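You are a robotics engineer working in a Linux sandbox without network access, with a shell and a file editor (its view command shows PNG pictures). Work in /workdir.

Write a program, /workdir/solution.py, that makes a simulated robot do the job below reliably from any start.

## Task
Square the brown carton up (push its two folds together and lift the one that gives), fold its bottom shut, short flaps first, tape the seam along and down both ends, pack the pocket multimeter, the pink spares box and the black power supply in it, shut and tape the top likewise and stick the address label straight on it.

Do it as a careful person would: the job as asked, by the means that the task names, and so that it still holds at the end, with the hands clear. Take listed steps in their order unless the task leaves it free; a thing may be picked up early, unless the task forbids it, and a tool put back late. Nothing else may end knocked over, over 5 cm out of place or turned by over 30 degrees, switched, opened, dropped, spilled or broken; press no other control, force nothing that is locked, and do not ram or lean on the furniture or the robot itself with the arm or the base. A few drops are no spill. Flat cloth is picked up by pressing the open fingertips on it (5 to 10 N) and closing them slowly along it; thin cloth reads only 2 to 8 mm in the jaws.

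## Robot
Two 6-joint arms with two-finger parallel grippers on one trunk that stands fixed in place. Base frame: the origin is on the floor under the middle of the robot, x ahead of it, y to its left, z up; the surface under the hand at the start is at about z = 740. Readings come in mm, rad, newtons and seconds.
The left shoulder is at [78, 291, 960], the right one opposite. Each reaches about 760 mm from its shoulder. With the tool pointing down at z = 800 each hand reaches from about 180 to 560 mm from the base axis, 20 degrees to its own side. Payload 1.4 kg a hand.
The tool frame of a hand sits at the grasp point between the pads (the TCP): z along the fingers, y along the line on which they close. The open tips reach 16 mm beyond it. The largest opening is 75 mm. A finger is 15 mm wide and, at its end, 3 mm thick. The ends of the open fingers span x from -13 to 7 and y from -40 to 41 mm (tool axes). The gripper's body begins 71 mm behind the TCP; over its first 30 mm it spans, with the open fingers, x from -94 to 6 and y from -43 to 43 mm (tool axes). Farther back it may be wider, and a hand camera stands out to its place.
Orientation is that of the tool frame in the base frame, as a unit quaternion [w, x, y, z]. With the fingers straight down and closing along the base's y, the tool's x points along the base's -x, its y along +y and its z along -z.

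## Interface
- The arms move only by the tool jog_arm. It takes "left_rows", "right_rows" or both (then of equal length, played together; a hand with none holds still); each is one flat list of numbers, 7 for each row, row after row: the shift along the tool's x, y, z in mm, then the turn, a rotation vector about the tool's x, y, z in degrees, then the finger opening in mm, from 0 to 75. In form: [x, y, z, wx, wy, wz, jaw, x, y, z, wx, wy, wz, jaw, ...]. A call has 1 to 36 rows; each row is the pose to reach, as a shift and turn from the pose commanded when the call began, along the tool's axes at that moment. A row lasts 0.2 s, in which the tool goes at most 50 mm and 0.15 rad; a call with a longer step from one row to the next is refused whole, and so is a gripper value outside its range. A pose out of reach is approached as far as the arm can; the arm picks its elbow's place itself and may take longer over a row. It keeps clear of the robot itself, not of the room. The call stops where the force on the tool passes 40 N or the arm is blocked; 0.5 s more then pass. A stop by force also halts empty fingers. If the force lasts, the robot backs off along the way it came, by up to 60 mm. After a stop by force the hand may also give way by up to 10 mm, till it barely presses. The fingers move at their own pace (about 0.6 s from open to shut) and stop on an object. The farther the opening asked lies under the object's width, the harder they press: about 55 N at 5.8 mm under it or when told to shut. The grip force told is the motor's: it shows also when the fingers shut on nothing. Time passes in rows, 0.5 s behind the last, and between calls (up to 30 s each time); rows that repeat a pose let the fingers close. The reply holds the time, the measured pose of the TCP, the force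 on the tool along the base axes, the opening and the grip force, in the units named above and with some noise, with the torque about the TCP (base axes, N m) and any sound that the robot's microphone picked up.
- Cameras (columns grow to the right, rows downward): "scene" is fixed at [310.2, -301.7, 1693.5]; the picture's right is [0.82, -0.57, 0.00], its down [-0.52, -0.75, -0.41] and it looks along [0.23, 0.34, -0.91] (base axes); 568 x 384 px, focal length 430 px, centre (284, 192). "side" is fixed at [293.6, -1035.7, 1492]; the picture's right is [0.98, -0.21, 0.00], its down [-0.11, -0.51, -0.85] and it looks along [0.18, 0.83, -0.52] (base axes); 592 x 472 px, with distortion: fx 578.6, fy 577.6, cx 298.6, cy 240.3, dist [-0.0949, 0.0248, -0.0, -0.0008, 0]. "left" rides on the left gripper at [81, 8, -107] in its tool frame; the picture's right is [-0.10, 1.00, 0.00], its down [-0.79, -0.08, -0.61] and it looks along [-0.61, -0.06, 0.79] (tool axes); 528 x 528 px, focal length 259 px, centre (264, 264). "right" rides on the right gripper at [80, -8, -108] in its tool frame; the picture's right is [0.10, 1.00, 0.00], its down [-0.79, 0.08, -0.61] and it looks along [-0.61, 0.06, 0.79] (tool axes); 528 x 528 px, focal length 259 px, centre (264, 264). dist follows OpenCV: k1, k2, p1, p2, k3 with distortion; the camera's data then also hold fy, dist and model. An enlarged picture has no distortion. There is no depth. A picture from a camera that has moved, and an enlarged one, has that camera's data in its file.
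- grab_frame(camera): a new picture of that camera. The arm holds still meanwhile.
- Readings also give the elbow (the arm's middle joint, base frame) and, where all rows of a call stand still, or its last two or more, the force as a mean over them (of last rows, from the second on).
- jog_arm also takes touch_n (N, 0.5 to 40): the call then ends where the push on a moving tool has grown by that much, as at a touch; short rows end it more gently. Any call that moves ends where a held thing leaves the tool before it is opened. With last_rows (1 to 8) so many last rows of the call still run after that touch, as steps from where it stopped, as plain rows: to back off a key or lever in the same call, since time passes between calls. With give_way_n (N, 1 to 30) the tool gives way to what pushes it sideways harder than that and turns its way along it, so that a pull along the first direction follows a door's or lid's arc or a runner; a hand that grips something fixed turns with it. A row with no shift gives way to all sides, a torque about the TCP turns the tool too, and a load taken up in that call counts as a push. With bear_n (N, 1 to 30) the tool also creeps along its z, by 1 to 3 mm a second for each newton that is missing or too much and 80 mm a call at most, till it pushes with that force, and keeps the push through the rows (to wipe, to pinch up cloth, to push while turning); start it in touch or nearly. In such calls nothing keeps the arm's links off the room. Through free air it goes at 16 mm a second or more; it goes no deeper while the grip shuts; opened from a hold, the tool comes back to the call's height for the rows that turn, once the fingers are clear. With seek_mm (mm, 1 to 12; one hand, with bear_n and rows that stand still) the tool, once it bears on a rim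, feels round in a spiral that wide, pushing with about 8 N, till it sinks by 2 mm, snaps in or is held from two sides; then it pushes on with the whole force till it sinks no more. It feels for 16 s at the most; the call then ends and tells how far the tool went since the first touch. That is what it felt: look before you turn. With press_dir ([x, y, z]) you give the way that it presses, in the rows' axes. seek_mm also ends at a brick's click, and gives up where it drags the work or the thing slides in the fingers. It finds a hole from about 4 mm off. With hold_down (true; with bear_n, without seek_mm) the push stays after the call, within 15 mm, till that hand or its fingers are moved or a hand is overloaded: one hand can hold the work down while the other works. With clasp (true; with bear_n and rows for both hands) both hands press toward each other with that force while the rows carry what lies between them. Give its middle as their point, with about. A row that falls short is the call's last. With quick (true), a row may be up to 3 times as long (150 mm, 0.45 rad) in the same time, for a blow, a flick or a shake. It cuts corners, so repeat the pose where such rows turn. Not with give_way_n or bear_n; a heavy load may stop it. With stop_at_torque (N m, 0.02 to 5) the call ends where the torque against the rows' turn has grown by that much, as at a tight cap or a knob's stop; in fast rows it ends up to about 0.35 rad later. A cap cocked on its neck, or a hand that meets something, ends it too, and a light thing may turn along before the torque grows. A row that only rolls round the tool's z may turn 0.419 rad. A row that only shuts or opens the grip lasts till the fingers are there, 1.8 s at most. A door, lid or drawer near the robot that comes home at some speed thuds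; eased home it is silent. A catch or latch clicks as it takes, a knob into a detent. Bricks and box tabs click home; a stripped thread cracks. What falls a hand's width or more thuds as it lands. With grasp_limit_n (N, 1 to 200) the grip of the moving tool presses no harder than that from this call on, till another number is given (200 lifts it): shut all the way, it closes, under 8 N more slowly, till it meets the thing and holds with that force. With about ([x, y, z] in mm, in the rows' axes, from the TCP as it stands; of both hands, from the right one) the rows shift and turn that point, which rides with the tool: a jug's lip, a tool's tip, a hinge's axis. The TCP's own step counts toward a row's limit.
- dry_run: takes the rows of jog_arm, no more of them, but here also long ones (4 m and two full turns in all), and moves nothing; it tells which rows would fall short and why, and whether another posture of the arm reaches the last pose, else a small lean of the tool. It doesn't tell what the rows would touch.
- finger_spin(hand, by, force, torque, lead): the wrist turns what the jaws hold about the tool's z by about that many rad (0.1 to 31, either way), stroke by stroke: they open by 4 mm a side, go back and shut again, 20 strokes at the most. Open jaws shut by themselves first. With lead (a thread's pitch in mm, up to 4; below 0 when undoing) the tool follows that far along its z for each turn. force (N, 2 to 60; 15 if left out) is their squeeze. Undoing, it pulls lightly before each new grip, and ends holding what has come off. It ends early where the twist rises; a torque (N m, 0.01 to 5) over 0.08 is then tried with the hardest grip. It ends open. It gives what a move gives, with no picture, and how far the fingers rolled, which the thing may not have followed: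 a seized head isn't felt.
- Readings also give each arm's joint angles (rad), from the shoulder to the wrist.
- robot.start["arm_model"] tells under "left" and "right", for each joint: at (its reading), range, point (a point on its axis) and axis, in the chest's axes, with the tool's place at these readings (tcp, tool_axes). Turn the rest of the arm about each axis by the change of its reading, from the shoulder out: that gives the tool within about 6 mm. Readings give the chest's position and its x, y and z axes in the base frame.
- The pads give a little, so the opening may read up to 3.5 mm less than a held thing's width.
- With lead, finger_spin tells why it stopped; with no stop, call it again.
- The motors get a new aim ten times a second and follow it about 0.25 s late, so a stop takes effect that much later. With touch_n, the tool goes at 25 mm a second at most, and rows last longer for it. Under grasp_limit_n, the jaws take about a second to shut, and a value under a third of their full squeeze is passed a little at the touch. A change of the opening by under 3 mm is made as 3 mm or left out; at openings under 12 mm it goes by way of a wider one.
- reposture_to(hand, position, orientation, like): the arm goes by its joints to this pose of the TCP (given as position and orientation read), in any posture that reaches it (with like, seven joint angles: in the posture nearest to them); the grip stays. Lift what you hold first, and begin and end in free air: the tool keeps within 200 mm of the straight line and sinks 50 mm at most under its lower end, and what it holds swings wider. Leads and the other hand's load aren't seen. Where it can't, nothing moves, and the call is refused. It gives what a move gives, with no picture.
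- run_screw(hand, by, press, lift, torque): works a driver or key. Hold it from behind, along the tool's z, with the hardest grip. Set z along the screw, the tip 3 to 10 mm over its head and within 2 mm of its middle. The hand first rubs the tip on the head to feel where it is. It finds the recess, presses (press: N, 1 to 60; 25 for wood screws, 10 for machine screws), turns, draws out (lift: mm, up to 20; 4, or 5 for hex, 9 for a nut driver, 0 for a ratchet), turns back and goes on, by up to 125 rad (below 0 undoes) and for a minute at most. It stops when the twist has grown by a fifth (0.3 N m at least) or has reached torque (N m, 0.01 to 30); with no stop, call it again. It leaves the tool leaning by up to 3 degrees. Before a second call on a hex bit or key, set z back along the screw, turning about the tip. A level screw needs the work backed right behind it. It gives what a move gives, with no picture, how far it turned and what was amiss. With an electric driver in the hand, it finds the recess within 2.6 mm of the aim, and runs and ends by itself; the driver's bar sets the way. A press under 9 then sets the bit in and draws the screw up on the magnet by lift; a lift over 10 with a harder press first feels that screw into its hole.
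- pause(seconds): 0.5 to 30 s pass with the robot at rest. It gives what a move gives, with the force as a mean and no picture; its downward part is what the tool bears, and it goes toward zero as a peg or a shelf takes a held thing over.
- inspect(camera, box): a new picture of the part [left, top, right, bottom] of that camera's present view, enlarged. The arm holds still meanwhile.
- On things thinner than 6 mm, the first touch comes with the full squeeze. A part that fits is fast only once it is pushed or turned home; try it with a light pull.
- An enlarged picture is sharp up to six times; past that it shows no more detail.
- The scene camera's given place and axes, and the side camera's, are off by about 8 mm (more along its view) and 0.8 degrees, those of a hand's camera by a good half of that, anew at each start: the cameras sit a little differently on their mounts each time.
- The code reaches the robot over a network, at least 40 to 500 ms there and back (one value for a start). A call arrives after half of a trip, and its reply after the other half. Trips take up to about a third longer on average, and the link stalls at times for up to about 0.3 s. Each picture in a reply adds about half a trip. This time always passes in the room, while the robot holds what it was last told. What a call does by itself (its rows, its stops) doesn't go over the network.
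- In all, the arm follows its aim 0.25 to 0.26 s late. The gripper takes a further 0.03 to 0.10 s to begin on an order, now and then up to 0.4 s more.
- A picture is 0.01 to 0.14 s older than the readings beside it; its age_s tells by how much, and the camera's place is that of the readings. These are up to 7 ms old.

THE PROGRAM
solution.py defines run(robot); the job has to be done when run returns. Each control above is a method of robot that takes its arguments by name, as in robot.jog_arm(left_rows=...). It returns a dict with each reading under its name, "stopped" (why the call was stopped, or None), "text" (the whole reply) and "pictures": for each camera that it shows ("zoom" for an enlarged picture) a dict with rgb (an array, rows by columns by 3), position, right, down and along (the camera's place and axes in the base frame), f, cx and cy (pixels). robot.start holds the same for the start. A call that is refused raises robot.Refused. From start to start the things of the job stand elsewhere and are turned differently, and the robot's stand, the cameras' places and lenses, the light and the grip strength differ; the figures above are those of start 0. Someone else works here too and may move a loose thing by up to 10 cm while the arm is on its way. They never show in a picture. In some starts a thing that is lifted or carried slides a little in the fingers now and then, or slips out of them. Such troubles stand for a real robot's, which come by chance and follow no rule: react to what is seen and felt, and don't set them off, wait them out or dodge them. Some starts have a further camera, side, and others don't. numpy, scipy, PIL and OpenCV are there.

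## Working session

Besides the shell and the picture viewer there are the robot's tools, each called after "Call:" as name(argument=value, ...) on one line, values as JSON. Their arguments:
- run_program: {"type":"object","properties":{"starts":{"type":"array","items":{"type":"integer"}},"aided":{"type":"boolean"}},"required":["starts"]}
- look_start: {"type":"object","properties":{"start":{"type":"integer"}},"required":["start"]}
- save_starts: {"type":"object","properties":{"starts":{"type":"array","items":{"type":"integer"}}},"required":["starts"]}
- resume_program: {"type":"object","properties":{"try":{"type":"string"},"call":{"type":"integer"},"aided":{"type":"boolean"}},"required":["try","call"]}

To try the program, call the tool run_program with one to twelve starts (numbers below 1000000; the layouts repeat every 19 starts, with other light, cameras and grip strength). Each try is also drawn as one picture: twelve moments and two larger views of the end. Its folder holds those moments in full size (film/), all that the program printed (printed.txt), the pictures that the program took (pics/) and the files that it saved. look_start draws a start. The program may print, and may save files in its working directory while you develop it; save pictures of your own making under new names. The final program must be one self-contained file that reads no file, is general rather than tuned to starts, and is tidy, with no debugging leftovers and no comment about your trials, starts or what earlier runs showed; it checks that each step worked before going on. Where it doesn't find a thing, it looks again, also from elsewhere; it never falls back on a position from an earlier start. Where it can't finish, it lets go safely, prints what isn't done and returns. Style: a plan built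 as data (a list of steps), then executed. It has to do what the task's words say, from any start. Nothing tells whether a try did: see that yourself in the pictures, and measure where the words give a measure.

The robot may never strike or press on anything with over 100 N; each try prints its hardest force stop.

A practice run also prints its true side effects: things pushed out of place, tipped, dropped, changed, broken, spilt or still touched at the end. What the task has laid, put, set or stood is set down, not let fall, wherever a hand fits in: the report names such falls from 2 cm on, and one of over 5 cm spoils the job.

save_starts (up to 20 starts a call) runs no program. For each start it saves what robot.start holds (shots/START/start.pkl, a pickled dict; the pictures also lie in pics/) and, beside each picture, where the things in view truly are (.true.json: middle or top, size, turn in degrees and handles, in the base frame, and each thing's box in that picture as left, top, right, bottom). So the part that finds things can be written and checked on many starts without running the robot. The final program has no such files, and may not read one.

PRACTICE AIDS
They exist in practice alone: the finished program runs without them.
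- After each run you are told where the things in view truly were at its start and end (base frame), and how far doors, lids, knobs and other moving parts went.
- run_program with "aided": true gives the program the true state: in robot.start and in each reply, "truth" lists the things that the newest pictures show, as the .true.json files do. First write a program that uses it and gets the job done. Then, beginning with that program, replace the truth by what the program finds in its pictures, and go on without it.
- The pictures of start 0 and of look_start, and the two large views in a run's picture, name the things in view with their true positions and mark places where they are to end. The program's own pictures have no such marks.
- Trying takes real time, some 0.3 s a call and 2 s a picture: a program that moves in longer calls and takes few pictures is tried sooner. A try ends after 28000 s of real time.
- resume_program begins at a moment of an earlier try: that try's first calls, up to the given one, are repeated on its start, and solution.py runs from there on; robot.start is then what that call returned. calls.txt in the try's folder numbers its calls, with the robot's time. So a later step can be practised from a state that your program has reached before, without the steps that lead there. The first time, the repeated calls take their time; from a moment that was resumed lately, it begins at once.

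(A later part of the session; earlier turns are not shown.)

```bash
cd /workdir; cat src/base.py src/world.py src/plan.py src/dev.py
```

```text
import collections
import contextlib
import copy
import functools
import itertools
import math
import re
import numpy as np
import cv2
from scipy.optimize import least_squares
from scipy.sparse import coo_matrix
from scipy.sparse.csgraph import connected_components
from scipy.spatial.distance import cdist
from scipy.spatial.transform import Rotation

TABLE = 740.0
UP = np.array([0.0, 0.0, 1.0])
SIDES = ("left", "right")


def vec(*a):
    return np.array(a, float)


def norm(v):
    return math.sqrt(np.dot(v, v))


def unit(v):
    return np.asarray(v, float) / norm(v)


def cross(a, b):
    return vec(a[1] * b[2] - a[2] * b[1], a[2] * b[0] - a[0] * b[2], a[0] * b[1] - a[1] * b[0])


def cos(deg):
    return math.cos(math.radians(deg))


def sin(deg):
    return math.sin(math.radians(deg))


def rot(axis, deg):
    return Rotation.from_rotvec(unit(axis) * math.radians(deg)).as_matrix()


def rotvec(R):
    return Rotation.from_matrix(R).as_rotvec()


def from_rotvec(w):
    return Rotation.from_rotvec(w).as_matrix()


def from_quat(q):
    return Rotation.from_quat([q[1], q[2], q[3], q[0]]).as_matrix()


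def to_quat(R):
    x, y, z, w = Rotation.from_matrix(R).as_quat()
    return [float(w), float(x), float(y), float(z)]


def frame(z, x=None, y=None):
    """Tool axes with the fingers along z and its x (or y) as near as can be to the given one."""
    z = unit(z)
    if x is None:
        x = cross(y, z)
    x = unit(np.asarray(x, float) - z * np.dot(x, z))
    return np.column_stack([x, cross(z, x), z])


def heading(deg):
    a = math.radians(deg)
    return vec(math.cos(a), math.sin(a), 0)


def bearing(v):
    return math.degrees(math.atan2(v[1], v[0]))


def wrap(deg, period=360.0):
    return (deg + period / 2) % period - period / 2


UPPER, FORE, FORE_BEND, WRIST, HAND, CRANK = 264.0, 252.2, 0.2402, 73.7, 166.6, 43.5
LIMITS = np.array([[-2.58, 3.01], [-1.535, 2.059], [0.035, 3.054], [-1.535, 1.535], [0.035, 3.106], [-2.059, 2.059]])


def joints_for(side, p, R, zero=0.0):
    """Joint angles (elbow up) for a tool pose, and their least distance from a limit (below 0: out of reach)."""
    s = 1.0 if side == "left" else -1.0
    w = p - R[:, 2] * HAND - R[:, 0] * CRANK - vec(60, 300 * s, 960)
    phi = math.atan2(w[1], w[0])
    r, n = vec(math.cos(phi), math.sin(phi), 0), vec(-math.sin(phi), math.cos(phi), 0)
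    z = R[:, 2]
    pitch = math.atan2(z @ r, z[2]) % (2 * math.pi)
    link = r * math.sin(pitch) + UP * math.cos(pitch)
    yaw = math.asin(max(-1.0, min(1.0, z @ n)))
    a, b = w @ r - 20 - WRIST * math.sin(pitch), w[2] - WRIST * math.cos(pitch)
    d = math.hypot(a, b)
    c = (d * d - UPPER ** 2 - FORE ** 2) / (2 * UPPER * FORE)
    bend = math.acos(max(-1.0, min(1.0, c)))
    j2 = math.atan2(a, b) - math.atan2(FORE * math.sin(bend), UPPER + FORE * math.cos(bend))
    j3 = bend + FORE_BEND
    x0 = cross(n, link)
    roll = math.atan2(cross(x0, R[:, 0]) @ z, x0 @ R[:, 0])
    q = vec(-s * phi, j2, j3, pitch - j2 - j3, math.pi / 2 + s * yaw, -s * roll)
    room = min(np.min(q - zero - LIMITS[:, 0]), np.min(LIMITS[:, 1] - q + zero), (UPPER + FORE - d) / 60.0)
    return q, room
class Box:
    def __init__(self, pose, size):
        self.pose, self.half = pose, np.array(size, float) / 2

    def distance(self, points):
        q = np.abs((points - self.pose.p) @ self.pose.R) - self.half
        return np.linalg.norm(np.maximum(q, 0), axis=-1) + np.minimum(q.max(-1), 0)

    def at(self, place):
        return Box(place @ self.pose, 2 * self.half)


def block(pose, x, y, z):
    """A box given by its spans along the axes of a pose."""
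    spans = np.array([x, y, z], float)
    return Box(pose @ Pose(spans.mean(1)), np.abs(spans[:, 1] - spans[:, 0]))


def level(p, yaw):
    return Pose(p, rot(UP, yaw))


def string_of_balls(a, b, radius, step=None, n=None):
    n = n or max(1, math.ceil(norm(np.subtract(b, a)) / (step or radius)))
    return np.column_stack([np.linspace(a, b, n + 1), np.full(n + 1, radius)])


@functools.lru_cache(None)
def hand_balls(side, jaw):
    """The hand as balls (x, y, z, radius) in the TCP's axes."""
    eye = (86, 8 if side == "left" else -8, -114)
    parts = [string_of_balls((-43, 0, -120), (-43, 0, -165), 34), string_of_balls((-10, 0, -135), eye, 8, 16), [(*eye, 19)]]
    for s in (-1, 1):
        for f in np.linspace(0, 1, 8):
            for y in (jaw / 2 + 1.5, jaw / 2 + 1.5 + 20 * f):
                parts.append(string_of_balls((6, s * y, 15 - 86 * f), (-7 - 86 * f, s * y, 15 - 86 * f), 1.5, 16))
        for y in (15, 42):
            parts.append(string_of_balls((-8, s * y, -86), (-80, s * y, -86), 15))
    return np.vstack(parts)


def arm_balls(side, tcp, jaw, carried=None):
    """Hand, wrist and arm as balls in the base frame."""
    balls = hand_balls(side, round(jaw / 5) * 5)
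    if carried is not None:
        balls = np.vstack([balls, carried])
    q = joints_for(side, tcp.p, tcp.R)[0]
    r = heading(math.degrees(q[0]) * (-1 if side == "left" else 1))
    along = lambda pitch: r * math.sin(pitch) + UP * math.cos(pitch)
    elbow = vec(60, 300 if side == "left" else -300, 960) + r * 20 + along(q[1]) * UPPER
    knuckle = tcp @ vec(-CRANK, 0, -HAND)
    link, out = along(q[1] + q[2] + q[3]), along(q[1] + q[2] + q[3] - math.pi / 2)
    wrist, motor = knuckle - link * WRIST, Pose(knuckle, np.column_stack([link, cross(out, link), out]))
    return np.vstack([carried_along(tcp, balls), carried_along(motor, MOTOR_BALLS),
                      string_of_balls(knuckle, wrist, 42, n=2), string_of_balls(wrist, elbow, 44, n=FOREARM_BALLS - 1)])


def clearance(balls, boxes):
    return min((np.min(b.distance(balls[:, :3]) - balls[:, 3]) for b in boxes), default=500.0)


def apart(balls, others):
    return np.min(cdist(balls[:, :3], others[:, :3]) - balls[:, 3:] - others[:, 3])


TABLE_TOP = block(ORIGIN, (-500, 1500), (-1500, 1500), (0, TABLE))
STAND = [block(ORIGIN, (-300, 168), (-450, 450), (0, 884)), *(block(ORIGIN, (0, 120), (s * 245, s * 355), (0, 1005)) for s in (-1, 1))]
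TRUNK_FRONT, FOREARM_BALLS = 95.0, 7
MOTOR_BALLS = np.array([(19 * cos(a), 19 * sin(a), z, 15) for a in range(0, 360, 60) for z in (52, 79)])

LONG, WIDE, HIGH, FLAP, CARD = 220.0, 150.0, 96.0, 76.0, 3.5
ON_FLAPS, ON_BOTTOM = HIGH + FLAP, HIGH + CARD


class Carton:
    """The opened carton. Its pose lies in the middle of its lower end, x to the right, z to its upper end;
    rim is the height of the upper creases, skew how far it is out of square, folded how far the upper flaps are bent in."""
    PLACES = {"left": (-1, 0), "right": (1, 0), "near": (0, -1), "far": (0, 1)}

    def __init__(self, pose, rim, skew=0.0, **folded):
        self.pose, self.rim, self.skew = pose, rim, skew
        self.folded = {**dict.fromkeys(self.PLACES, 0.0), **folded}
        self.u, self.t = pose.R[:, 0], cross(UP, pose.R[:, 0])
        self.stands = pose.R[2, 2] > 0.7
        self.place = level((*(pose @ vec(0, 0, rim - HIGH / 2))[:2], TABLE), bearing(self.u))

    def bent(self, **folded):
        return Carton(self.pose, self.rim, self.skew, **{**self.folded, **folded})

    def moved(self, pose):
        return Carton(pose, self.rim, self.skew, **self.folded)

    def loose(self):
        """The flaps that have been bent and lie uppermost, unless they are held flat."""
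        bent = [name for name, angle in self.folded.items() if angle > 15 and self.folded["far"] < 85]
        return [name for name in bent if name not in SIDES] or bent

    def at(self, x=0.0, y=0.0, z=0.0):
        return self.pose @ vec(x, y, self.rim + z)

    def flap(self, name, angle=None):
        """A flap's pose: in the middle of its crease, y outward from its face, z toward its free edge."""
        (x, y), s, c = self.PLACES[name], sin(self.skew), cos(self.skew)
        out, up = self.pose.R @ vec(x * c, y - x * s, 0), self.pose.R[:, 2]
        upright = Pose(self.at(x * LONG / 2 + y * s * WIDE / 2, y * c * WIDE / 2, -CARD * abs(x)), frame(up, y=out))
        return upright.turned(cross(out, up), self.folded[name] if angle is None else angle)

    def leaf(self, name, angle=None):
        half = (WIDE if self.PLACES[name][0] else LONG) / 2 - 3
        return block(self.flap(name, angle), (-half, half), (0, CARD), (0, FLAP))

    def boxes(self):
        parts = []
        for name, (x, _) in self.PLACES.items():
            crease, half, wall = self.flap(name, 0), (WIDE if x else LONG) / 2, HIGH - 2 * CARD * abs(x)
            parts += [self.leaf(name), block(crease, (-half, half), (0, CARD), (-wall, 0))]
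            if self.rim == ON_FLAPS:
                parts.append(block(crease, (3 - half, half - 3), (0, CARD), (-wall - FLAP, -wall)))
        if self.rim == ON_BOTTOM:
            parts.append(block(self.pose, (-LONG / 2, LONG / 2), (-WIDE / 2, WIDE / 2), (0, 2 * CARD)))
        return parts


def lying(place, rim, skew=0.0):
    """The carton on its side with the upper end toward the robot; place is on the table under the middle of its walls."""
    return Carton(place @ Pose((0, rim - HIGH / 2, WIDE / 2 * cos(skew) + CARD), rot((1, 0, 0), 90)), rim, skew)


def flat_carton(place, opened=2.0):
    """The panels of the carton lying on its front wall; place is under the middle of that wall, x toward the right fold."""
    boxes, corner = [], place @ Pose((-LONG / 2, 0, CARD + 1))
    for length, turn in ((LONG, opened), (WIDE, 180 - opened), (LONG, opened), (WIDE, 0)):
        crease = HIGH / 2 - (CARD if length == WIDE else 0)
        boxes.append(block(corner, (0, length), (-crease, crease), (-CARD, 0)))
        boxes += [block(corner, (3, length - 3), (s * crease, s * (crease + FLAP)), (-CARD, 0)) for s in (-1, 1)]
        corner = corner @ Pose((length, 0, 0), rot((0, -1, 0), turn))
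    return boxes


def brick(x, y, z):
    return block(ORIGIN, (-x / 2, x / 2), (-y / 2, y / 2), (0, z))


def carried_along(place, balls):
    return np.column_stack([place @ balls[:, :3], balls[:, 3]])


FLAT, GUN, LABEL, LEAFLET = "flat carton", "tape gun", "address label", "leaflet"
ITEMS = {"pocket multimeter": (105.0, 55.0, 29.0), "pink spares box": (90.0, 50.0, 28.0), "black power supply": (80.0, 45.0, 30.0)}
LABEL_HEIGHT, SHEET = 75.0, Pose((0, 0, 0), rot((-1, 0, 0), 28))
PINCH = Pose((0, -40, LABEL_HEIGHT))
LABEL_BALLS = np.vstack([string_of_balls(PINCH @ (x, 0, 0), PINCH @ (x, 85, -14), 18) for x in (-22, 22)])

# Each thing's axes start on the table: under an item's middle (x along it), the label's middle (y into the feeder),
# the middle of the leaflet's foot (y backward) and the middle of the gun's roll (x toward its nose).
BODIES = {**{name: [brick(*size)] for name, size in ITEMS.items()},
          FLAT: [block(ORIGIN, (-110, 260), (-124, 124), (0, 13))],
          LABEL: [block(ORIGIN, (-60, 60), (-33, 85), (0, 76)), block(ORIGIN, (-39, 39), (-58, 0), (73, 77))],
          LEAFLET: [block(SHEET, (-210, 210), (0, 100), (0, 300))],
          GUN: [block(level((0, 0, 0), yaw), (-52, 52), (-24, 24), (0, 56)) for yaw in (0, 45, 90, 135)]
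          + [block(ORIGIN, (-186, -55), (-37, -13), (0, 46)), block(level((0, 0, 0), -30), (50, 132), (-14, 24), (0, 58))]}
ROLLER, HANDLE = Pose((103.5, -61, 30)), vec(-88, -25.5, 26)
GUN_BALLS = np.vstack([[(28 * cos(a), 28 * sin(a), 30, 27) for a in range(0, 360, 45)],
                       string_of_balls((-175, -25, 30), (-60, -25, 30), 16), string_of_balls((104, -61, 10), (104, -61, 46), 12),
                       string_of_balls((88, -38, 8), (88, -38, 50), 7), string_of_balls((-55, -40, 3), (95, -60, 3), 5, 15)])


def item_balls(name):
    length, width, height = ITEMS[name]
    r = height / 2
    return np.vstack([string_of_balls((r - length / 2, y, r), (length / 2 - r, y, r), r) for y in (r - width / 2, width / 2 - r)])


# How a thing is held: its width at the grip, the opening and the force for it, its shape, its working point and its load.
Hold = collections.namedtuple("Hold", "width opening force balls point load")
HOLDS = {**{name: Hold(size[1] - 2, size[1] + 20, 22, item_balls(name), ORIGIN, (1.0, UP * 15)) for name, size in ITEMS.items()},
         GUN: Hold(22, 60, 200, GUN_BALLS, ROLLER, (4.0, vec(-105, 50, -5))), LABEL: Hold(0, 14, 20, LABEL_BALLS, PINCH, None)}
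def shut(job, rim):
    """How far one end of the carton is shut: 0 open, 1 short flaps in, 2 far flap bent, 3 long flaps in, 4 taped."""
    folded = job.box.folded
    if rim in job.taped:
        return 4
    if folded["far"] > 12:
        return 3 if min(folded["near"], folded["far"]) > 36 else 2
    return int(min(folded["left"], folded["right"]) > 70)


Step = collections.namedtuple("Step", "name action done")


def shutting(end, rim):
    steps = ((f"fold the {end}'s short flaps", fold_short_flaps), (f"bend the {end}'s far flap over them", tuck_far_flap),
             (f"fold the {end}'s long flaps", fold_long_flaps), (f"tape the {end}", tape))
    return [Step(name, action, lambda job, k=k: shut(job, rim) > k) for k, (name, action) in enumerate(steps)]


def packing(name):
    return Step(f"pack the {name}", lambda job: pack(job, name), lambda job: name in job.packed)


PLAN = [Step("look the table over", survey, lambda job: job.edge is not None),
        Step("share the table out", share_out_table, lambda job: job.work),
        Step("lay the tape gun ready", lay_gun_ready, lambda job: job.box or gun_is_ready(job, job.places[GUN])),
        Step("make room", make_room, lambda job: job.tidy),
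        Step("square the carton up", square_up, lambda job: job.box),
        Step("stand the carton up", stand_up, lambda job: job.box.stands),
        Step("slide the carton to the work place", slide_carton, lambda job: job.in_place() or job.labelled or job.left.held == LABEL),
        *shutting("bottom", ON_FLAPS),
        Step("lay the carton on its side", lay_down, lambda job: job.box.rim == ON_BOTTOM),
        *map(packing, ITEMS),
        *shutting("top", ON_BOTTOM),
        Step("put the tape gun back", return_gun, gun_is_back),
        Step("take the label", take_label, lambda job: job.labelled or job.left.held == LABEL),
        Step("lay the label on", lay_label, lambda job: job.labelled),
        Step("press the label down", press_label, lambda job: job.labelled > 1)]


def free_hands(job):
    """Stop pushing, set down what is still in the fingers, and park the hands."""
    rig = job.rig
    rig.let_go(*SIDES)
    for side, hand in rig.hands.items():
        if hand.held and not job.still_holds(hand):
            name, place = hand.held, release(job, hand, 0)
            job.know(name, level((*place.p[:2], TABLE), bearing(job.places[name].R[:, 0])))
            job.doubted.add(name)
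        if not hand.held:
            hand.use(TIP)
            opening = min(hand.width + 14, 75) if hand.width > hand.jaw + 1.5 else hand.jaw
            rig.go({side + "_jaw": opening, "rows": 3}, {side: hand.goal @ Pose((0, 0, -25))}, speed=60)
    for side in sorted(SIDES, key=lambda side: -rig.hands[side].goal.p[2]):
        if not rig.hands[side].held:
            park(job, side)
    for side, hand in rig.hands.items():
        if hand.held:
            put_down(job, hand, job.places[hand.held])
            park(job, side)


def take_stock(job):
    """Look afresh at all that may have changed."""
    if job.box:
        box = job.box
        ways = [Carton(box.place, box.rim), lying(box.place, box.rim), lying(box.place @ level((0, 0, 0), 180), box.rim)]
        job.see_carton(*SIDES, afresh=True, or_else=ways, trust=0.3)
    for name in sorted(job.doubted):
        job.see(name, *SIDES, afresh=True)


def carry_out(job, steps):
    """Always do the first step that is not done; after trouble, clear up and take stock first. Returns the steps left."""
    tries, upset = collections.Counter(), False
    while step := next((step for step in steps if not step.done(job)), None):
        tries[step] += 1
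        if tries[step] > 6:
            return steps[steps.index(step):]
        job.attempt = tries[step] - 1
        try:
            if upset:
                free_hands(job)
                take_stock(job)
                tries[step], upset = tries[step] - 1, False
            else:
                step.action(job)
                done(job, step)
        except (Trouble, job.rig.robot.Refused) as trouble:
            print(f"{step.name}: {trouble}")
            failed(job, step, trouble)
            upset = True
    return []


def run(robot):
    job = Job(Rig(robot))
    left = carry_out(job, PLAN)
    with contextlib.suppress(Trouble, robot.Refused):
        free_hands(job)
    print("Not done: " + "; ".join(step.name for step in left) if left else "The job is done.")
# development helpers (never part of the final program)
import json, pickle, os, time, sys
from PIL import Image
np.set_printoptions(precision=1, suppress=True, linewidth=200)
_log = open('log.txt', 'a')
def L(*a):
    print(*a, file=_log); _log.flush()
_n = [0]
def savepic(pic, name, rig=None, truth=None):
    Image.fromarray(pic['rgb']).save(name + '.png')
    d = {k: v for k, v in pic.items() if k != 'rgb'}
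    if rig is not None:
        d['now'] = {k: v for k, v in rig.now.items() if k not in ('pictures', 'truth', 'text')}
    d['truth'] = truth
    pickle.dump(d, open(name + '.pkl', 'wb'))
def proj(pic, P):
    d = np.asarray(P, float) - pic['position']
    z = d @ np.asarray(pic['along'])
    return np.stack([pic['cx'] + pic['f'] * (d @ np.asarray(pic['right'])) / z, pic['cy'] + pic['f'] * (d @ np.asarray(pic['down'])) / z], -1)
FIX = {}; TR = {}
def fixed_cam(rig, cam):
    if cam not in FIX:
        FIX[cam] = rig.robot.start.get('pictures', {}).get(cam) or rig.robot.grab_frame(camera=cam)['pictures'][cam]
    return FIX[cam]
def snap(rig, name, cam='side', at=None, size=250):
    if at is None:
        r = rig.robot.grab_frame(camera=cam); pic = r['pictures'][cam]
    else:
        base = fixed_cam(rig, cam) if cam in ('side', 'scene') else rig.robot.grab_frame(camera=cam)['pictures'][cam]
        u = proj(base, at); H, W = base['rgb'].shape[:2]
        s = base['f'] * size / np.linalg.norm(np.asarray(at) - base['position'])
        sy = s * H / W
        u = [min(max(u[0], s), W - s), min(max(u[1], sy), H - sy)]
        box = [max(0, u[0] - s), max(0, u[1] - sy), min(W, u[0] + s), min(H, u[1] + sy)]
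        r = rig.robot.inspect(camera=cam, box=[int(round(b)) for b in box]); pic = r['pictures']['zoom']
    _n[0] += 1
    savepic(pic, f's{_n[0]:03d}_{name}_{cam}', rig, list(TR.values()))
    return pic
CALLS = []
class Counted:
    def __init__(self, robot, n=0):
        self._r, self.n = robot, n
        self.start, self.Refused = robot.start, robot.Refused
    def __getattr__(self, name):
        f = getattr(self._r, name)
        def call(**k):
            self.n += 1
            r = f(**k)
            for x in (r.get('truth') or []): TR[x['name']] = x
            if r.get('stopped') or 'out of reach' in r.get('text', ''): L('   !! call', self.n, r.get('stopped'), [l for l in r['text'].splitlines() if 'reach' in l][:1])
            if r.get('sound'): L('   sound', self.n, r['sound'])
            return r
        return call
def pk(o):
    return ('P', o.p, o.R) if isinstance(o, Pose) else {k: pk(v) for k, v in o.items()} if isinstance(o, dict) else [pk(v) for v in o] if isinstance(o, list) else ('O', type(o).__name__, pk({k: v for k, v in o.__dict__.items() if k not in ('rig', 'robot')})) if type(o).__name__ in globals() and hasattr(o, '__dict__') and not isinstance(o, np.ndarray) else o
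def unpk(o):
    if isinstance(o, tuple) and len(o) == 3 and isinstance(o[0], str) and o[0] == 'P': return Pose(o[1], o[2])
    if isinstance(o, tuple) and len(o) == 3 and isinstance(o[0], str) and o[0] == 'O':
        x = globals()[o[1]].__new__(globals()[o[1]]); x.__dict__.update(unpk(o[2])); return x
    return {k: unpk(v) for k, v in o.items()} if isinstance(o, dict) else [unpk(v) for v in o] if isinstance(o, list) else o
JOB=[None]; FAKE=os.getcwd().startswith('/tmp/fake')
def mark(job, name):
    rig=job.rig; state={k:v for k,v in job.__dict__.items() if k not in('rig','left','right')}
    pickle.dump(dict(n=rig.robot.n, hands=pk(rig.hands), world=pk(rig.world), now={k: v for k, v in rig.now.items() if k != 'pictures'}, tr=TR, fix=FIX, frame=pk(FRAME), state=pk(state)), open(f'mark_{name}.pkl', 'wb'))
    L(f'MARK {name} call {rig.robot.n} t={rig.now["clock"]:.0f}')
def begin(robot, run=None, name=None):
    if run is None:
        rig = Rig(Counted(robot)); TR.update({x['name']: x for x in robot.start.get('truth') or []})
        for c in ('side', 'scene'):
            if c in robot.start['pictures']: FIX[c] = robot.start['pictures'][c]
        JOB[0]=Job(rig); return JOB[0]
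    import glob
    m = pickle.load(open(glob.glob(f'/workdir/runs/{run}*/mark_{name}.pkl')[0], 'rb'))
    rig = Rig.__new__(Rig); rig.robot = Counted(robot, m['n']); rig.now = m['now']
    rig.hands = unpk(m['hands']); rig.left, rig.right = rig.hands['left'], rig.hands['right']
    for h in rig.hands.values(): h.rig = rig; h.__dict__.setdefault('astray',False)
    rig.world = {**unpk(m['world']),'stand':STAND}; TR.update(m['tr']); FIX.update(m['fix']); FRAME[:]=unpk(m['frame'])
    JOB[0]=job=Job(rig); job.__dict__.update(unpk(m['state'])); job.brink=job.brink or 300; return job
FRAME=[]
def note(*a):
    rig=JOB[0].rig
    if not FAKE: line(rig,' '.join(str(np.round(x,1)) if not isinstance(x,str) else x for x in a)+' '+' '.join(x[7:] for x in rig.now['text'].splitlines() if x.startswith('heard')))
def true_place(name):
    key,off,k={FLAT:('brown carton',(0,0,0),0),GUN:('blue tape gun',(35,11,0),0),LEAFLET:('carton leaflet',(0,-93,0),0),LABEL:(LABEL,(0,0,0),0)}.get(name,(name,(0,0,0),90))
    if key in TR: return level((*TR[key]['centre'][:2],TABLE),TR[key]['yaw']+k)@Pose(off)
def off(p,t,period=360):
    if t is None or not FRAME: return ''
    t=FRAME[0]@t; return f'err {(t.inv()@p.p)[:2]} {wrap(bearing(p.R[:,0])-bearing(t.R[:,0]),period):.1f}'
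def spy(g):
    snap0,loc0,lc0,survey0=Job.snapshot,locate,locate_carton,survey
    def snapshot(self,side,bare=False):
        v=snap0(self,side,bare); _n[0]+=1; v.n=_n[0]; f=f'p{_n[0]:03d}_{"held_" if bare else ""}{side}'; Image.fromarray(v.rgb).save(f+'.png')
        pickle.dump(dict(view=pk({k:x for k,x in v.__dict__.items() if k not in('rgb','shade','edges','free')}),free=np.packbits(v.free),truth=dict(TR),box=pk(self.box),world=pk(self.rig.world),frame=pk(FRAME),hands=pk(self.rig.hands),now={k:x for k,x in self.rig.now.items() if k!='pictures'},places=pk(self.places)),open(f+'.pkl','wb')); return v
    def loc(views,outline,*a):
        t=time.time(); s=loc0(views,outline,*a); n=next(k for k,o in LOOKS.items() if o is outline)
        if len(views)<5 or not s.sure: L(f'   see {n.split()[-1]} p{views[0].n} e{s.edges:.2f} c{s.colours:.2f} d{s.doubt:.1f} {"" if s.sure else "UNSURE"} moved',vec(*a[0].gap(s.found)),off(s.found,true_place(n),180 if n in ITEMS else 360))
        return s
    def lc(views,box,*a):
        t=time.time(); s=lc0(views,box,*a); b=s.found; w=[TR.get(f'brown carton {k} wall') for k in SIDES]
        tp=level((*(np.add(w[0]['centre'],w[1]['centre'])/2)[:2],TABLE),TR['brown carton']['yaw']) if all(w) else None
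        L(f'   see box p{views[0].n} e{s.edges:.2f} d{s.doubt:.1f} {"" if s.sure else "UNSURE"} moved',vec(*box.pose.gap(b.pose)),off(b.place,tp,180),f'skew {b.skew:.0f}/{90-w[0]["now"] if w[0] else 0:.0f}',np.round(list(b.folded.values())).astype(int),flaps(),f'{time.time()-t:.0f}s')
        return s
    def sv(job):
        survey0(job); N=[n for n in job.places if true_place(n)]
        if N:
            A,B=(np.array([f(n).p[:2] for n in N]) for f in(true_place,job.places.get)); a,b=A-A.mean(0),B-B.mean(0); R=rot(UP,math.degrees(math.atan2(np.sum(a[:,0]*b[:,1]-a[:,1]*b[:,0]),np.sum(a*b))))
            FRAME[:]=[Pose(vec(*B.mean(0),0)-R@vec(*A.mean(0),0),R)]; L('survey edge',job.edge,job.brink,'worst',round(max(norm((FRAME[0]@true_place(n)).p-job.places[n].p) for n in N),1))
    if not FAKE: Job.snapshot=snapshot; g['locate']=loc; g['locate_carton']=lc; PLAN[0]=PLAN[0]._replace(action=sv)
MARKS=dict(zip([x.name for x in PLAN],'survey share gun room square stood slid short tuck long tape up pm pp ps short2 tuck2 long2 tape2 back got laid label'.split()))
class Stop(BaseException): pass
LAST=[None]; NT=[0,99]
def done(job,step):
    n=MARKS[step.name]
    if FAKE: L(n)
    else: mark(job,n)
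    if n==LAST[0]: raise Stop
def failed(job,step,e):
    NT[0]+=1; L('TROUBLE',MARKS[step.name],e)
    if not FAKE: line(job.rig,'   at'); snap(job.rig,'trouble','scene'); mark(job,f'trouble{NT[0]}')
    if NT[0]>=NT[1] or FAKE: raise Stop
def play(job,last=None,troubles=99,upset=False):
    LAST[0]=last; NT[:]=0,troubles
    try:
        if upset: free_hands(job); take_stock(job)
        left=carry_out(job,PLAN); L('LEFT',[MARKS[x.name] for x in left]); free_hands(job)
    except Stop: pass
    except Exception:
        import traceback
        if FAKE: raise
        L(traceback.format_exc(limit=-4))
def flaps():
    return ' '.join(f"{''.join(w[0] if w not in ('bottom','back') else ('B' if w=='bottom' else 'k') for w in n.split()[2:4])}={x['now']:.0f}" for n,x in sorted(TR.items()) if 'now' in x and abs(x['now'])>0.6 and 'back wall' not in n and 'right wall' not in n)
def line(rig, tag, sides=SIDES):
    c = TR.get('brown carton', {})
    L(tag, *(s[0]+'m%d,%d,%d F%d,%d,%d'%(*np.round(rig.hands[s].miss),*np.round(rig.now.get(s+"_mean force",rig.now[s+"_force"]))) for s in sides), flaps(), 'C', *(int(v) for v in [*c.get('centre',()),c.get('yaw',0),c.get('tilt',0)]))
def dsnap(name,size=110):
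    if FAKE: return
    job=JOB[0]; snap(job.rig,name,'side' if 'side' in FIX else 'scene',label_place(job.box)@vec(0,20,10),size)
```

```bash
cd /workdir; sed -n 1,400p src/steps.py
```

```text
def pointing(p, toward, lean):
    """Fingers that lean from straight down toward a level direction, with the camera behind them."""
    return Pose(p, frame(toward * sin(lean) - UP * cos(lean), x=-toward * cos(lean) - UP * sin(lean)))


def outward(side, p):
    return unit((p - shoulder(side)) * vec(1, 1, 0))


def upright_as_can_be(hand, p, rise=100):
    poses = [pointing(p, outward(hand.side, p), lean) for lean in range(0, 70, 5)]
    return next((g for g in poses if min(hand.reach(g), hand.reach(g + UP * rise)) > 0.35), poses[-1])


def slack(key):
    """The same key without any push."""
    return {k: v * 0 if k.endswith("_push") else v for k, v in key.items()}


def park(job, *sides):
    for side in sides:
        hand, place = job.rig.hands[side], vec(300, 380 if side == "left" else -480, 1010)
        if norm(hand.goal.p - place) > 5:
            job.rig.travel(side, upright_as_can_be(hand, place, 0))


def raised(key, height):
    return {side: key[side] + UP * height for side in SIDES if side in key}


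def fence(x, y, z, radius):
    return np.vstack([string_of_balls(a, b, radius, 22) for a, b in loop(rectangle(x, y, z))])


def fold_tips(place):
    """The closed fingertips of both hands, on the table beside the two folds of the flat carton."""
    return {"left": place @ Pose((-123, 0, 0), frame((sin(35), 0, -cos(35)), x=(0, -1, 0)) @ rot((0, 1, 0), -20)),
            "right": place @ Pose((274, -5, 0), frame((-sin(20), 0, -cos(20)), x=(0, -1, 0)) @ rot((0, 1, 0), -12))}


FLAT_RIM = fence(370, 248, 8, 2) + (75, 0, 0, 0)
FLAT_ROOM = np.vstack([FLAT_RIM] + [carried_along(tip @ TIP.inv(), hand_balls(side, 0)) for side, tip in fold_tips(ORIGIN).items()])
WORK_ROOM = np.vstack([fence(LONG, WIDE + 25, 20, 35), string_of_balls((-250, -10, 75), (220, -10, 75), 60)])


def flat_place(job, *but):
    """Where the flat carton is handy to both arms, with room for the hands at its folds and a free way there."""
    now, others = job.places[FLAT], job.rig.things(FLAT, "table", *but)
    spots = [level((x, y, TABLE), yaw) for x in range(int(max(340, job.edge + 75)), 500, 15)
             for y in range(-260, -60, 12) for yaw in range(-110, -60, 10)]

    def merit(spot):
        tips = fold_tips(spot)
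        reach = min(job.left.reach(tips["left"] + spot.R @ vec(85, 0, 173)), *(job.right.reach(tips["right"] + UP * h) for h in (0, 90)))
        handy = -abs(spot.p[0] - 400) / 12 - abs(spot.p[1] + 140) / 20 - abs(bearing(spot.R[:, 0]) + 85) / 6
        return min(clearance(carried_along(spot, FLAT_ROOM), others), 20) + 100 * min(reach, 0.3) + handy + 4 * (spot is now)

    at_first = min(clearance(carried_along(now, FLAT_RIM), others), 8)
    free = lambda spot: all(clearance(carried_along(now.toward(spot, k / 5), FLAT_RIM), others) > at_first - 6 for k in range(1, 5))
    return next(filter(free, sorted(spots + [now], key=merit, reverse=True)))


def share_out_table(job):
    """Choose where the carton is to be worked on, askew, so that both hands get at its ends, and what has to stay free for that.
    On its bottom it is lower, and has to be turned farther for the hand with the gun to keep clear of the robot's stand."""
    fixed = job.rig.things(*ITEMS, FLAT, GUN, "table")
    spots = [level((x, y, TABLE), -50) for x in range(int(max(405, job.edge + 110)), 520, 10) for y in range(-260, -100, 10)]
    first = max(spots, key=lambda s: min(clearance(carried_along(s, WORK_ROOM), fixed), 10) - norm(s.p[:2] - (415, -165)) / 6)
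    x = max(first.p[0], 425)
    job.work = {ON_FLAPS: first, ON_BOTTOM: level((x, first.p[1], TABLE), min(-50, (x - 465) / 4 - 50))}
    now, flat = job.places[FLAT], flat_place(job, *ITEMS)
    job.kept_free = np.vstack([*(carried_along(place, WORK_ROOM) for place in job.work.values()),
                               carried_along(first, fence(LONG, 2 * FLAP + HIGH, 20, 20)),
                               carried_along(flat, FLAT_ROOM + (0, 0, 0, 15)), carried_along(now.toward(flat, 0.5), FLAT_RIM)])


def grip_room(hand, name, tcp):
    """How comfortably (1: just enough) the hand gets to this grip on a thing and up from it."""
    poses = [p @ hand.tool for p in (tcp, tcp + UP * 80)]
    room = min(hand.reach(p) for p in poses) / 0.15
    return room if room < 1 else min([room] + [hand.room(p, HOLDS[name].opening, but=(name, "table"), alone=True) / 8 for p in poses])


def pick_up(job, hand, name, grip):
    rig, side, hold = job.rig, hand.side, HOLDS[name]

    def keys():
        tcp = job.places[name] @ grip
        if grip_room(hand, name, tcp) < 0.5:
            raise Trouble(f"the {name} has been moved")
        return [{side: tcp + UP * h, side + "_jaw": hold.opening, "speed": v} for h, v in ((80, 100), (40, 100), (0, 25))]

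    park(job, "right" if side == "left" else "left")
    hand.use(ORIGIN)
    _, above, down = job.approach(keys, functools.partial(job.see, name))
    job.doubted.add(name)
    rig.move(above, rest=0)
    rig.move(down, touch_n=15)
    rig.grip(side, 0, grasp_limit_n=hold.force)
    note("took", name, hand.width)
    if abs(hand.width - hold.width) > 8:
        raise Trouble(f"the {name} is not in the fingers")
    job.hold(hand, name, grip)
    rig.move({side: hand.goal + UP * 70}, speed=90)
    job.see_held(hand)


def release(job, hand, opening):
    """Open the fingers where they are; the thing stays behind."""
    place = hand.pose @ HOLDS[hand.held].point.inv()
    hand.held = hand.carried = None
    hand.use(ORIGIN)
    job.rig.go({hand.side: hand.goal}, {hand.side + "_jaw": opening, "rows": 4}, rest=0)
    return place


def put_down(job, hand, place):
    rig, name = job.rig, hand.held
    rest = place @ HOLDS[name].point
    park(job, "right" if hand is job.left else "left")
    rig.travel(hand.side, rest + UP * 70)
    job.see_held(hand)
    rig.move({hand.side: rest + UP * 50}, {hand.side: rest + UP * 15}, {hand.side: rest, "speed": 35}, speed=100)
    release(job, hand, HOLDS[name].opening)
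    rig.move({hand.side: hand.goal + UP * 80}, speed=100)
    hand.use(TIP)
    job.know(name, place)
    job.see(name, hand.side)


def shift(job, name, ways, spots, *tests):
    """Move a thing to the first of some places that passes a test, the first test if can be, by a roomy way (hand, grip) to hold it.
    Tells whether there was such a place."""
    others, holds = job.rig.things(name, "table"), HOLDS[name].balls
    spots = [s for s in spots if clearance(carried_along(s, holds), others) > 20]
    ways = [(grip_room(hand, name, job.places[name] @ grip), hand, grip) for hand, grip in ways]
    for least, most in ((1.5, math.inf), (1.0, 1.5), (0.6, 1.0)):
        fair = [(hand, grip) for room, hand, grip in ways if least < room <= most]
        fair = fair[::1 + len(fair) // 20]
        for good, spot in itertools.product(tests, spots if fair else ()):
            if any(hand.reach(spot @ grip @ hand.tool) > 0.2 for hand, grip in fair) and good(spot):
                for hand, grip in fair:
                    if grip_room(hand, name, spot @ grip) > 1.3:
                        pick_up(job, hand, name, grip)
                        put_down(job, hand, spot)
                        return True
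    return False


def spots_near(job, name, ys, yaws):
    """Places on the table, the nearest to where a thing is first."""
    now = job.places[name]
    spots = [level((x, y, TABLE), yaw) for x in range(int(job.edge) + 60, 660, 25) for y in range(*ys, 25) for yaw in yaws]
    return sorted(spots, key=lambda s: norm(s.p - now.p) + abs(wrap(bearing(s.R[:, 0]) - bearing(now.R[:, 0]))) / 2)


def aside(job, name, place):
    return clearance(job.kept_free, [b.at(place) for b in BODIES[name]])


def item_grip(name, lean, along=0, tilt=0, turn=0):
    """The TCP in an item's axes, with the fingertips just clear of the table."""
    height = 5 + 16 * cos(lean) + 8 * sin(abs(lean)) + (ITEMS[name][1] / 2 + 10) * sin(abs(tilt))
    axes = rot((1, 0, 0), tilt) @ frame((sin(lean), 0, -cos(lean)), x=(-1, 0, 0))
    return level((0, 0, 0), turn) @ Pose((along, -16 * axes[1, 2], height), axes)


def item_ways(job, name, tilts, leans, alongs=(0,)):
    return [(hand, item_grip(name, lean, along, tilt, turn)) for along in alongs for tilt in tilts for lean in leans
            for turn in (0, 180) for hand in (job.left, job.right)]


def shift_item(job, name, *tests):
    ways = item_ways(job, name, (0, 6, -6, 12, -12), (0, 15, -15, 30, -30, 45, -45, 58, -58), (0, 22, -22))
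    return shift(job, name, ways, spots_near(job, name, (-440, int(job.brink) - 50), range(0, 360, 20)), *tests)


def make_room(job):
    """Move the items aside that lie in the way of the work and, if that can be done, those that the carton would be in the way of."""
    carton = Carton(job.work[ON_BOTTOM], ON_BOTTOM).boxes()

    def fine(name, ways, margin, place):
        return aside(job, name, place) > margin and any(
            grip_room(hand, name, place @ grip) > 1.4 + margin / 30 and clearance(hand.balls(place @ grip @ hand.tool, 75), carton) > 12
            for hand, grip in ways)

    for name in sorted(ITEMS, key=lambda name: abs(job.places[name].p[0] - 450)):
        upright, packing = item_ways(job, name, (0,), (0, 20, -20, 40, -40)), [(job.right, g) for g in packing_grips(name)]
        if not fine(name, item_ways(job, name, (0, 12, -12), range(-45, 46, 15)), 0, job.places[name]):
            tests = [functools.partial(fine, name, ways, margin) for ways, margin in ((packing, 15), (upright, 15), (upright, 4))]
            if not shift_item(job, name, *tests) and aside(job, name, job.places[name]) < -10:
                raise Trouble(f"there is no other place for the {name}")
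    job.tidy = True


def handle_grip(lean=10, camera=1, tilt=0):
    """The TCP in the gun's axes; for taping, the camera is on the side of its nose."""
    return Pose(HANDLE, rot((1, 0, 0), tilt) @ frame((sin(lean), 0, -cos(lean)), x=(camera, 0, 0)))


def shift_gun(job, spots, good):
    ways = [(job.right, handle_grip(lean, -1, tilt)) for tilt in (0, 6, -6, 12, -12) for lean in (10, 20, 30, 40, 50)]
    if not shift(job, GUN, ways, spots, good):
        raise Trouble("the tape gun is out of reach")


def gun_is_ready(job, place, margin=0):
    return grip_room(job.right, GUN, place @ handle_grip()) > 1 + margin / 20 and aside(job, GUN, place) > margin


def lay_gun_ready(job):
    """Turn the gun so that the right hand can take it the way it has to for taping."""
    if not gun_is_ready(job, job.places[GUN]):
        shift_gun(job, spots_near(job, GUN, (-640, -350), range(0, 100, 10)), lambda spot: gun_is_ready(job, spot, 15))


def gun_is_back(job):
    return max(np.divide(job.places[GUN].gap(job.gun_home), (32, 15))) < 1


def return_gun(job):
    shift_gun(job, [job.gun_home + vec(x, y, 0) for x, y in ((0, 0), (-15, 0), (0, -15), (0, 15), (-20, 15), (-20, -15))], bool)


def slide_flat_carton(job):
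    rig = job.rig

    def tips(place):
        return {hand.side: upright_as_can_be(hand, place @ vec(x, 0, 10)) for hand, x in ((job.left, -55), (job.right, 190))}

    if flat_place(job) is job.places[FLAT]:
        return
    _, on = job.approach(lambda: [raised(tips(job.places[FLAT]), 110), tips(job.places[FLAT])], functools.partial(job.see, FLAT))
    start, end = job.places[FLAT], flat_place(job)
    job.doubted.add(FLAT)
    rig.move(raised(on, 15), {**raised(on, -5), "speed": 40}, speed=120)
    for part in (0, 0.5, 1, 1):
        key = tips(start.toward(end, part))
        key = {s: Pose((*key[s].p[:2], rig.hands[s].pose.p[2]), key[s].R) for s in SIDES}
        rig.move({**key, "left_push": -UP * 4, "right_push": -UP * 4}, speed=60, rest=1)
        for hand in rig.hands.values() if part else ():
            hand.trim(UP)
    note("drag")
    rig.let_go(*SIDES)
    rig.move(raised(key, 110), speed=120)
    job.know(FLAT, end)
    job.see(FLAT, *SIDES)


def square_up(job):
    """Push the two folds together, lift the right one as it gives, and bend on so far that the carton springs back square."""
    rig, left, right = job.rig, job.left, job.right
    slide_flat_carton(job)
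    _, tips = job.approach(lambda: [raised(fold_tips(job.places[FLAT]), h) for h in (90, 0)], functools.partial(job.see, FLAT))
    job.doubted.add(FLAT)
    place, height = job.places[FLAT], 9.5 + (0, 2, -2)[job.attempt % 3]
    u = place.R[:, 0]
    rig.move(raised(tips, 20), {**raised(tips, -4), "speed": 30}, speed=120)
    note("table", left.pose.p[2], right.pose.p[2])
    tips = {s: Pose((*tips[s].p[:2], rig.hands[s].pose.p[2]), tips[s].R) for s in SIDES}
    rig.move({"left": tips["left"], "left_push": -UP * 3, "right": tips["right"] + UP * (height + 3.5)}, {"right": tips["right"] + UP * height}, speed=30)
    right.trim()
    rig.move({"right": right.goal - u * 32}, speed=30)
    rig.move({**{h.side: Pose(h.pose.p, h.goal.R) for h in (left, right)}, "right_push": -u * 6, "left_push": u * 5 - UP * 3})
    note("between", norm(right.pose.p - left.pose.p), right.pose.p[2] - left.pose.p[2])
    first = {s: Pose(rig.hands[s].pose.p, tips[s].R) for s in SIDES}

    def key(opened, rocked, force):
        """The carton is opened so far, and rocked up by so much about its lower right corner."""
        a = first["left"] + (u * (1 - cos(rocked)) + UP * sin(rocked)) * LONG
        b = first["right"] + (u * (cos(opened - rocked) - cos(2)) + UP * (sin(opened - rocked) - sin(2))) * WIDE
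        push = unit(b.p - a.p) * force
        return {"left": a, "right": b, "left_push": push - UP * 3 * (opened < 40), "right_push": -push}

    rig.move(key(2, 0, 10), speed=70)
    span = norm(right.pose.p - left.pose.p)
    for force in (11, 14, 17, 20):
        rig.move(key(30, 0, force), speed=60, rest=3)
        note("open", force)
        gave = norm(right.pose.p - left.pose.p) < span - 7
        if gave:
            rig.move(key(50, 0, 13), key(65, 0, 10), key(80, 0, 8), key(95, 10, 8), key(110, 25, 8), key(125, 40, 8), key(137, 52, 8), speed=70)
            rig.pause(25)
            note("far")
            rig.move(key(125, 37, 6), key(110, 20, 3), key(95, 5, 1), key(90, 0, 0), speed=70)
            break
    rig.let_go(*SIDES)
    rig.move({"left": left.goal - u * 8 + UP * 40, "right": right.goal + u * 30 + UP * 15}, speed=80)
    if not gave:
        raise Trouble("the fold did not give")
    job.know_carton(lying(place, ON_FLAPS))
    job.see_carton(*SIDES, afresh=True)
    if abs(job.box.skew) > 15:
        raise Trouble("the carton is not square")


def stand_up(job):
    """Pinch the upper long flap of the lying carton and swing the carton onto its lower end, at the work place."""
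    rig, hand = job.rig, job.left
    pinch = Pose((-20, CARD / 2, 56), frame((sin(45), 0, -cos(45)), x=(-cos(45), 0, -sin(45))))
    back = Pose((0, 0, -70))

    def keys():
        box = job.box
        flat = box.flap("far") @ pinch
        ways = [(flat.turned(-box.u, tilt), flat.turned(-box.u, tilt, box.pose @ vec(0, -WIDE / 2, 0))) for tilt in (15, 20, 25, 30, 35)]
        entry, tipped = next((w for w in ways if hand.room(w[0] @ back, 45, alone=True) > 15 and hand.reach(w[0]) > 0.3), ways[-1])
        return [{"left": entry @ back, "left_jaw": 45}, {"left": entry}, {"left": tipped, "left_jaw": 0}]

    park(job, "right")
    hand.use(ORIGIN)
    _, entry, tipped = job.approach(keys, job.see_carton)
    rig.move(entry, speed=80)
    rig.move(tipped, speed=50, rest=5, grasp_limit_n=20)
    note("pinch", hand.width)
    box = job.box
    start, end = box.flap("far"), Carton(job.work[box.rim], box.rim).flap("far")
    middle = start.toward(end, 0.53)
    middle.p[2] = TABLE + math.hypot(box.rim, WIDE) + 14
    del rig.world["carton"]
    rig.move({"left": middle @ pinch}, {"left": end.turned(end.R[:, 0], 15) @ pinch + UP * 45}, {"left": end @ pinch + UP * 15}, speed=80, turn=25)
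    rig.move({"left": end @ pinch - UP * 2}, speed=30)
    note("down", hand.width)
    rig.move({"left": end @ pinch}, {"left_jaw": 30, "rows": 3}, {"left": end @ pinch @ Pose((0, 0, -80))}, speed=80)
    hand.use(TIP)
    job.know_carton(Carton(job.work[box.rim], box.rim, box.skew))
    job.see_carton(*SIDES, afresh=True)


# How a hand pushes a flap: the place on it (along and off its crease), the force, the hand's lean and tilt, and its opening.
Push = collections.namedtuple("Push", "flap along radius force lean tilt jaw", defaults=(0, 0))


def flap_keys(job, pushes, stages):
    """Keys by which the fingertips of both hands follow their flaps from outside; a stage is the two flaps' angles."""
    keys, box = [], job.box
    for stage, gap in [((0, 0), 45), ((0, 0), 12)] + [(stage, 3) for stage in stages]:
        key, angles = {}, {push.flap: max(angle, box.folded[push.flap]) for push, angle in zip(pushes, stage)}
        for side, s, push in zip(SIDES, (1, -1), pushes):
            angle = angles[push.flap]
            face = box.flap(push.flap, angle)
            want = pointing(face @ vec(push.along, CARD + gap, push.radius), box.u * s, min(push.lean, 168 - angle)).turned(box.u, push.tilt)
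            key[side] = job.rig.hands[side].ease(want, push.jaw, near=keys[-1][side] if keys else None, carton=box.bent(**angles).boxes())
            key[side + "_push"] = -face.R[:, 1] * push.force * min(1, (angle - box.folded[push.flap]) / 28)
            key[side + "_jaw"] = push.jaw
        keys.append(key)
    return keys


def fold(job, keys, name):
    """Follow two flaps; give up if they do not yield."""
    for part in (keys[1:4], keys[4:6], keys[6:8], keys[8:]):
        job.rig.move(*part, speed=65, rest=1)
        note("fold")
        if part[-1] is not keys[-1] and max(norm(job.left.miss), norm(job.right.miss)) > 16:
            raise Trouble(f"the {name} flaps are caught")


def fold_short_flaps(job):
    """Both at once, along the carton's longer diagonal to bring it square, and far past flat, as they spring back."""
    rig = job.rig
    stages = [(angle, angle) for angle in (10, 25, 45, 65, 85, 105, 120, 135, 143)]
    keys = job.approach(lambda: flap_keys(job, [Push(name, -1.4 * job.box.skew, 56, 4.0, 33) for name in SIDES], stages), job.follow_carton)
    fold(job, keys, "short")
    rig.pause(12)
    rig.move(*[slack(k) for k in keys[-2:4:-1]], speed=100)
    job.know_carton(Carton(job.box.pose, job.box.rim, left=89, right=88))
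    job.see_carton(*SIDES, afresh=True)
    if min(job.box.folded["left"], job.box.folded["right"]) < 70:
        raise Trouble("a short flap still stands up")


def tuck_far_flap(job):
    """The long flaps would catch on short ones that stand proud: keep those down, and bend the far flap over them."""
    rig = job.rig
    pinch = Pose((-78, CARD / 2, 45), frame((sin(65), 0, -cos(65)), x=(-cos(65), 0, -sin(65))))
    back = Pose((0, 0, -70))

    def keys():
        tips, jaws = pointing(job.box.at(0, -34, -9), job.box.t, 22), job.box.flap("far") @ pinch
        return [{"left": jaws @ back, "left_jaw": 30, "right": tips + UP * 110, "right_jaw": 75},
                {"left": jaws, "right": tips + UP * 35}, {"right": tips, "speed": 40}]

    above, beside, down = job.approach(keys, job.follow_carton)
    bent = lambda angle: job.box.flap("far", angle) @ pinch
    rig.move(beside, down, {"left_jaw": 0, "rows": 5}, speed=80, grasp_limit_n=25)
    note("held", job.left.width)
    rig.move(*[{"left": bent(angle), "left_push": -UP * 3} for angle in (20, 40, 62)], turn=20, rest=15)
    note("tucked")
    rig.move({"left": bent(35), "left_push": UP * 0}, {"left_jaw": 22, "rows": 3}, {"left": bent(35) @ back, "right": above["right"]}, speed=90)
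    job.know_carton(job.box.bent(far=30, left=89, right=89))
    job.see_carton(*SIDES, afresh=True)
    if job.box.folded["far"] < 12:
        raise Trouble("the far flap did not bend")


def fold_long_flaps(job):
    """One finger of the left hand lays the far flap flat; the other then backs the far wall while the right hand folds the near flap."""
    rig, far, near = job.rig, Push("far", -14, 44, 7.6, 48, -22, 62), Push("near", -14, 52, 7.6, 48)
    stages = ((46, 4), (60, 6), (76, 6), (90, 6), (90, 22), (90, 45), (90, 65), (90, 80), (90, 92))
```

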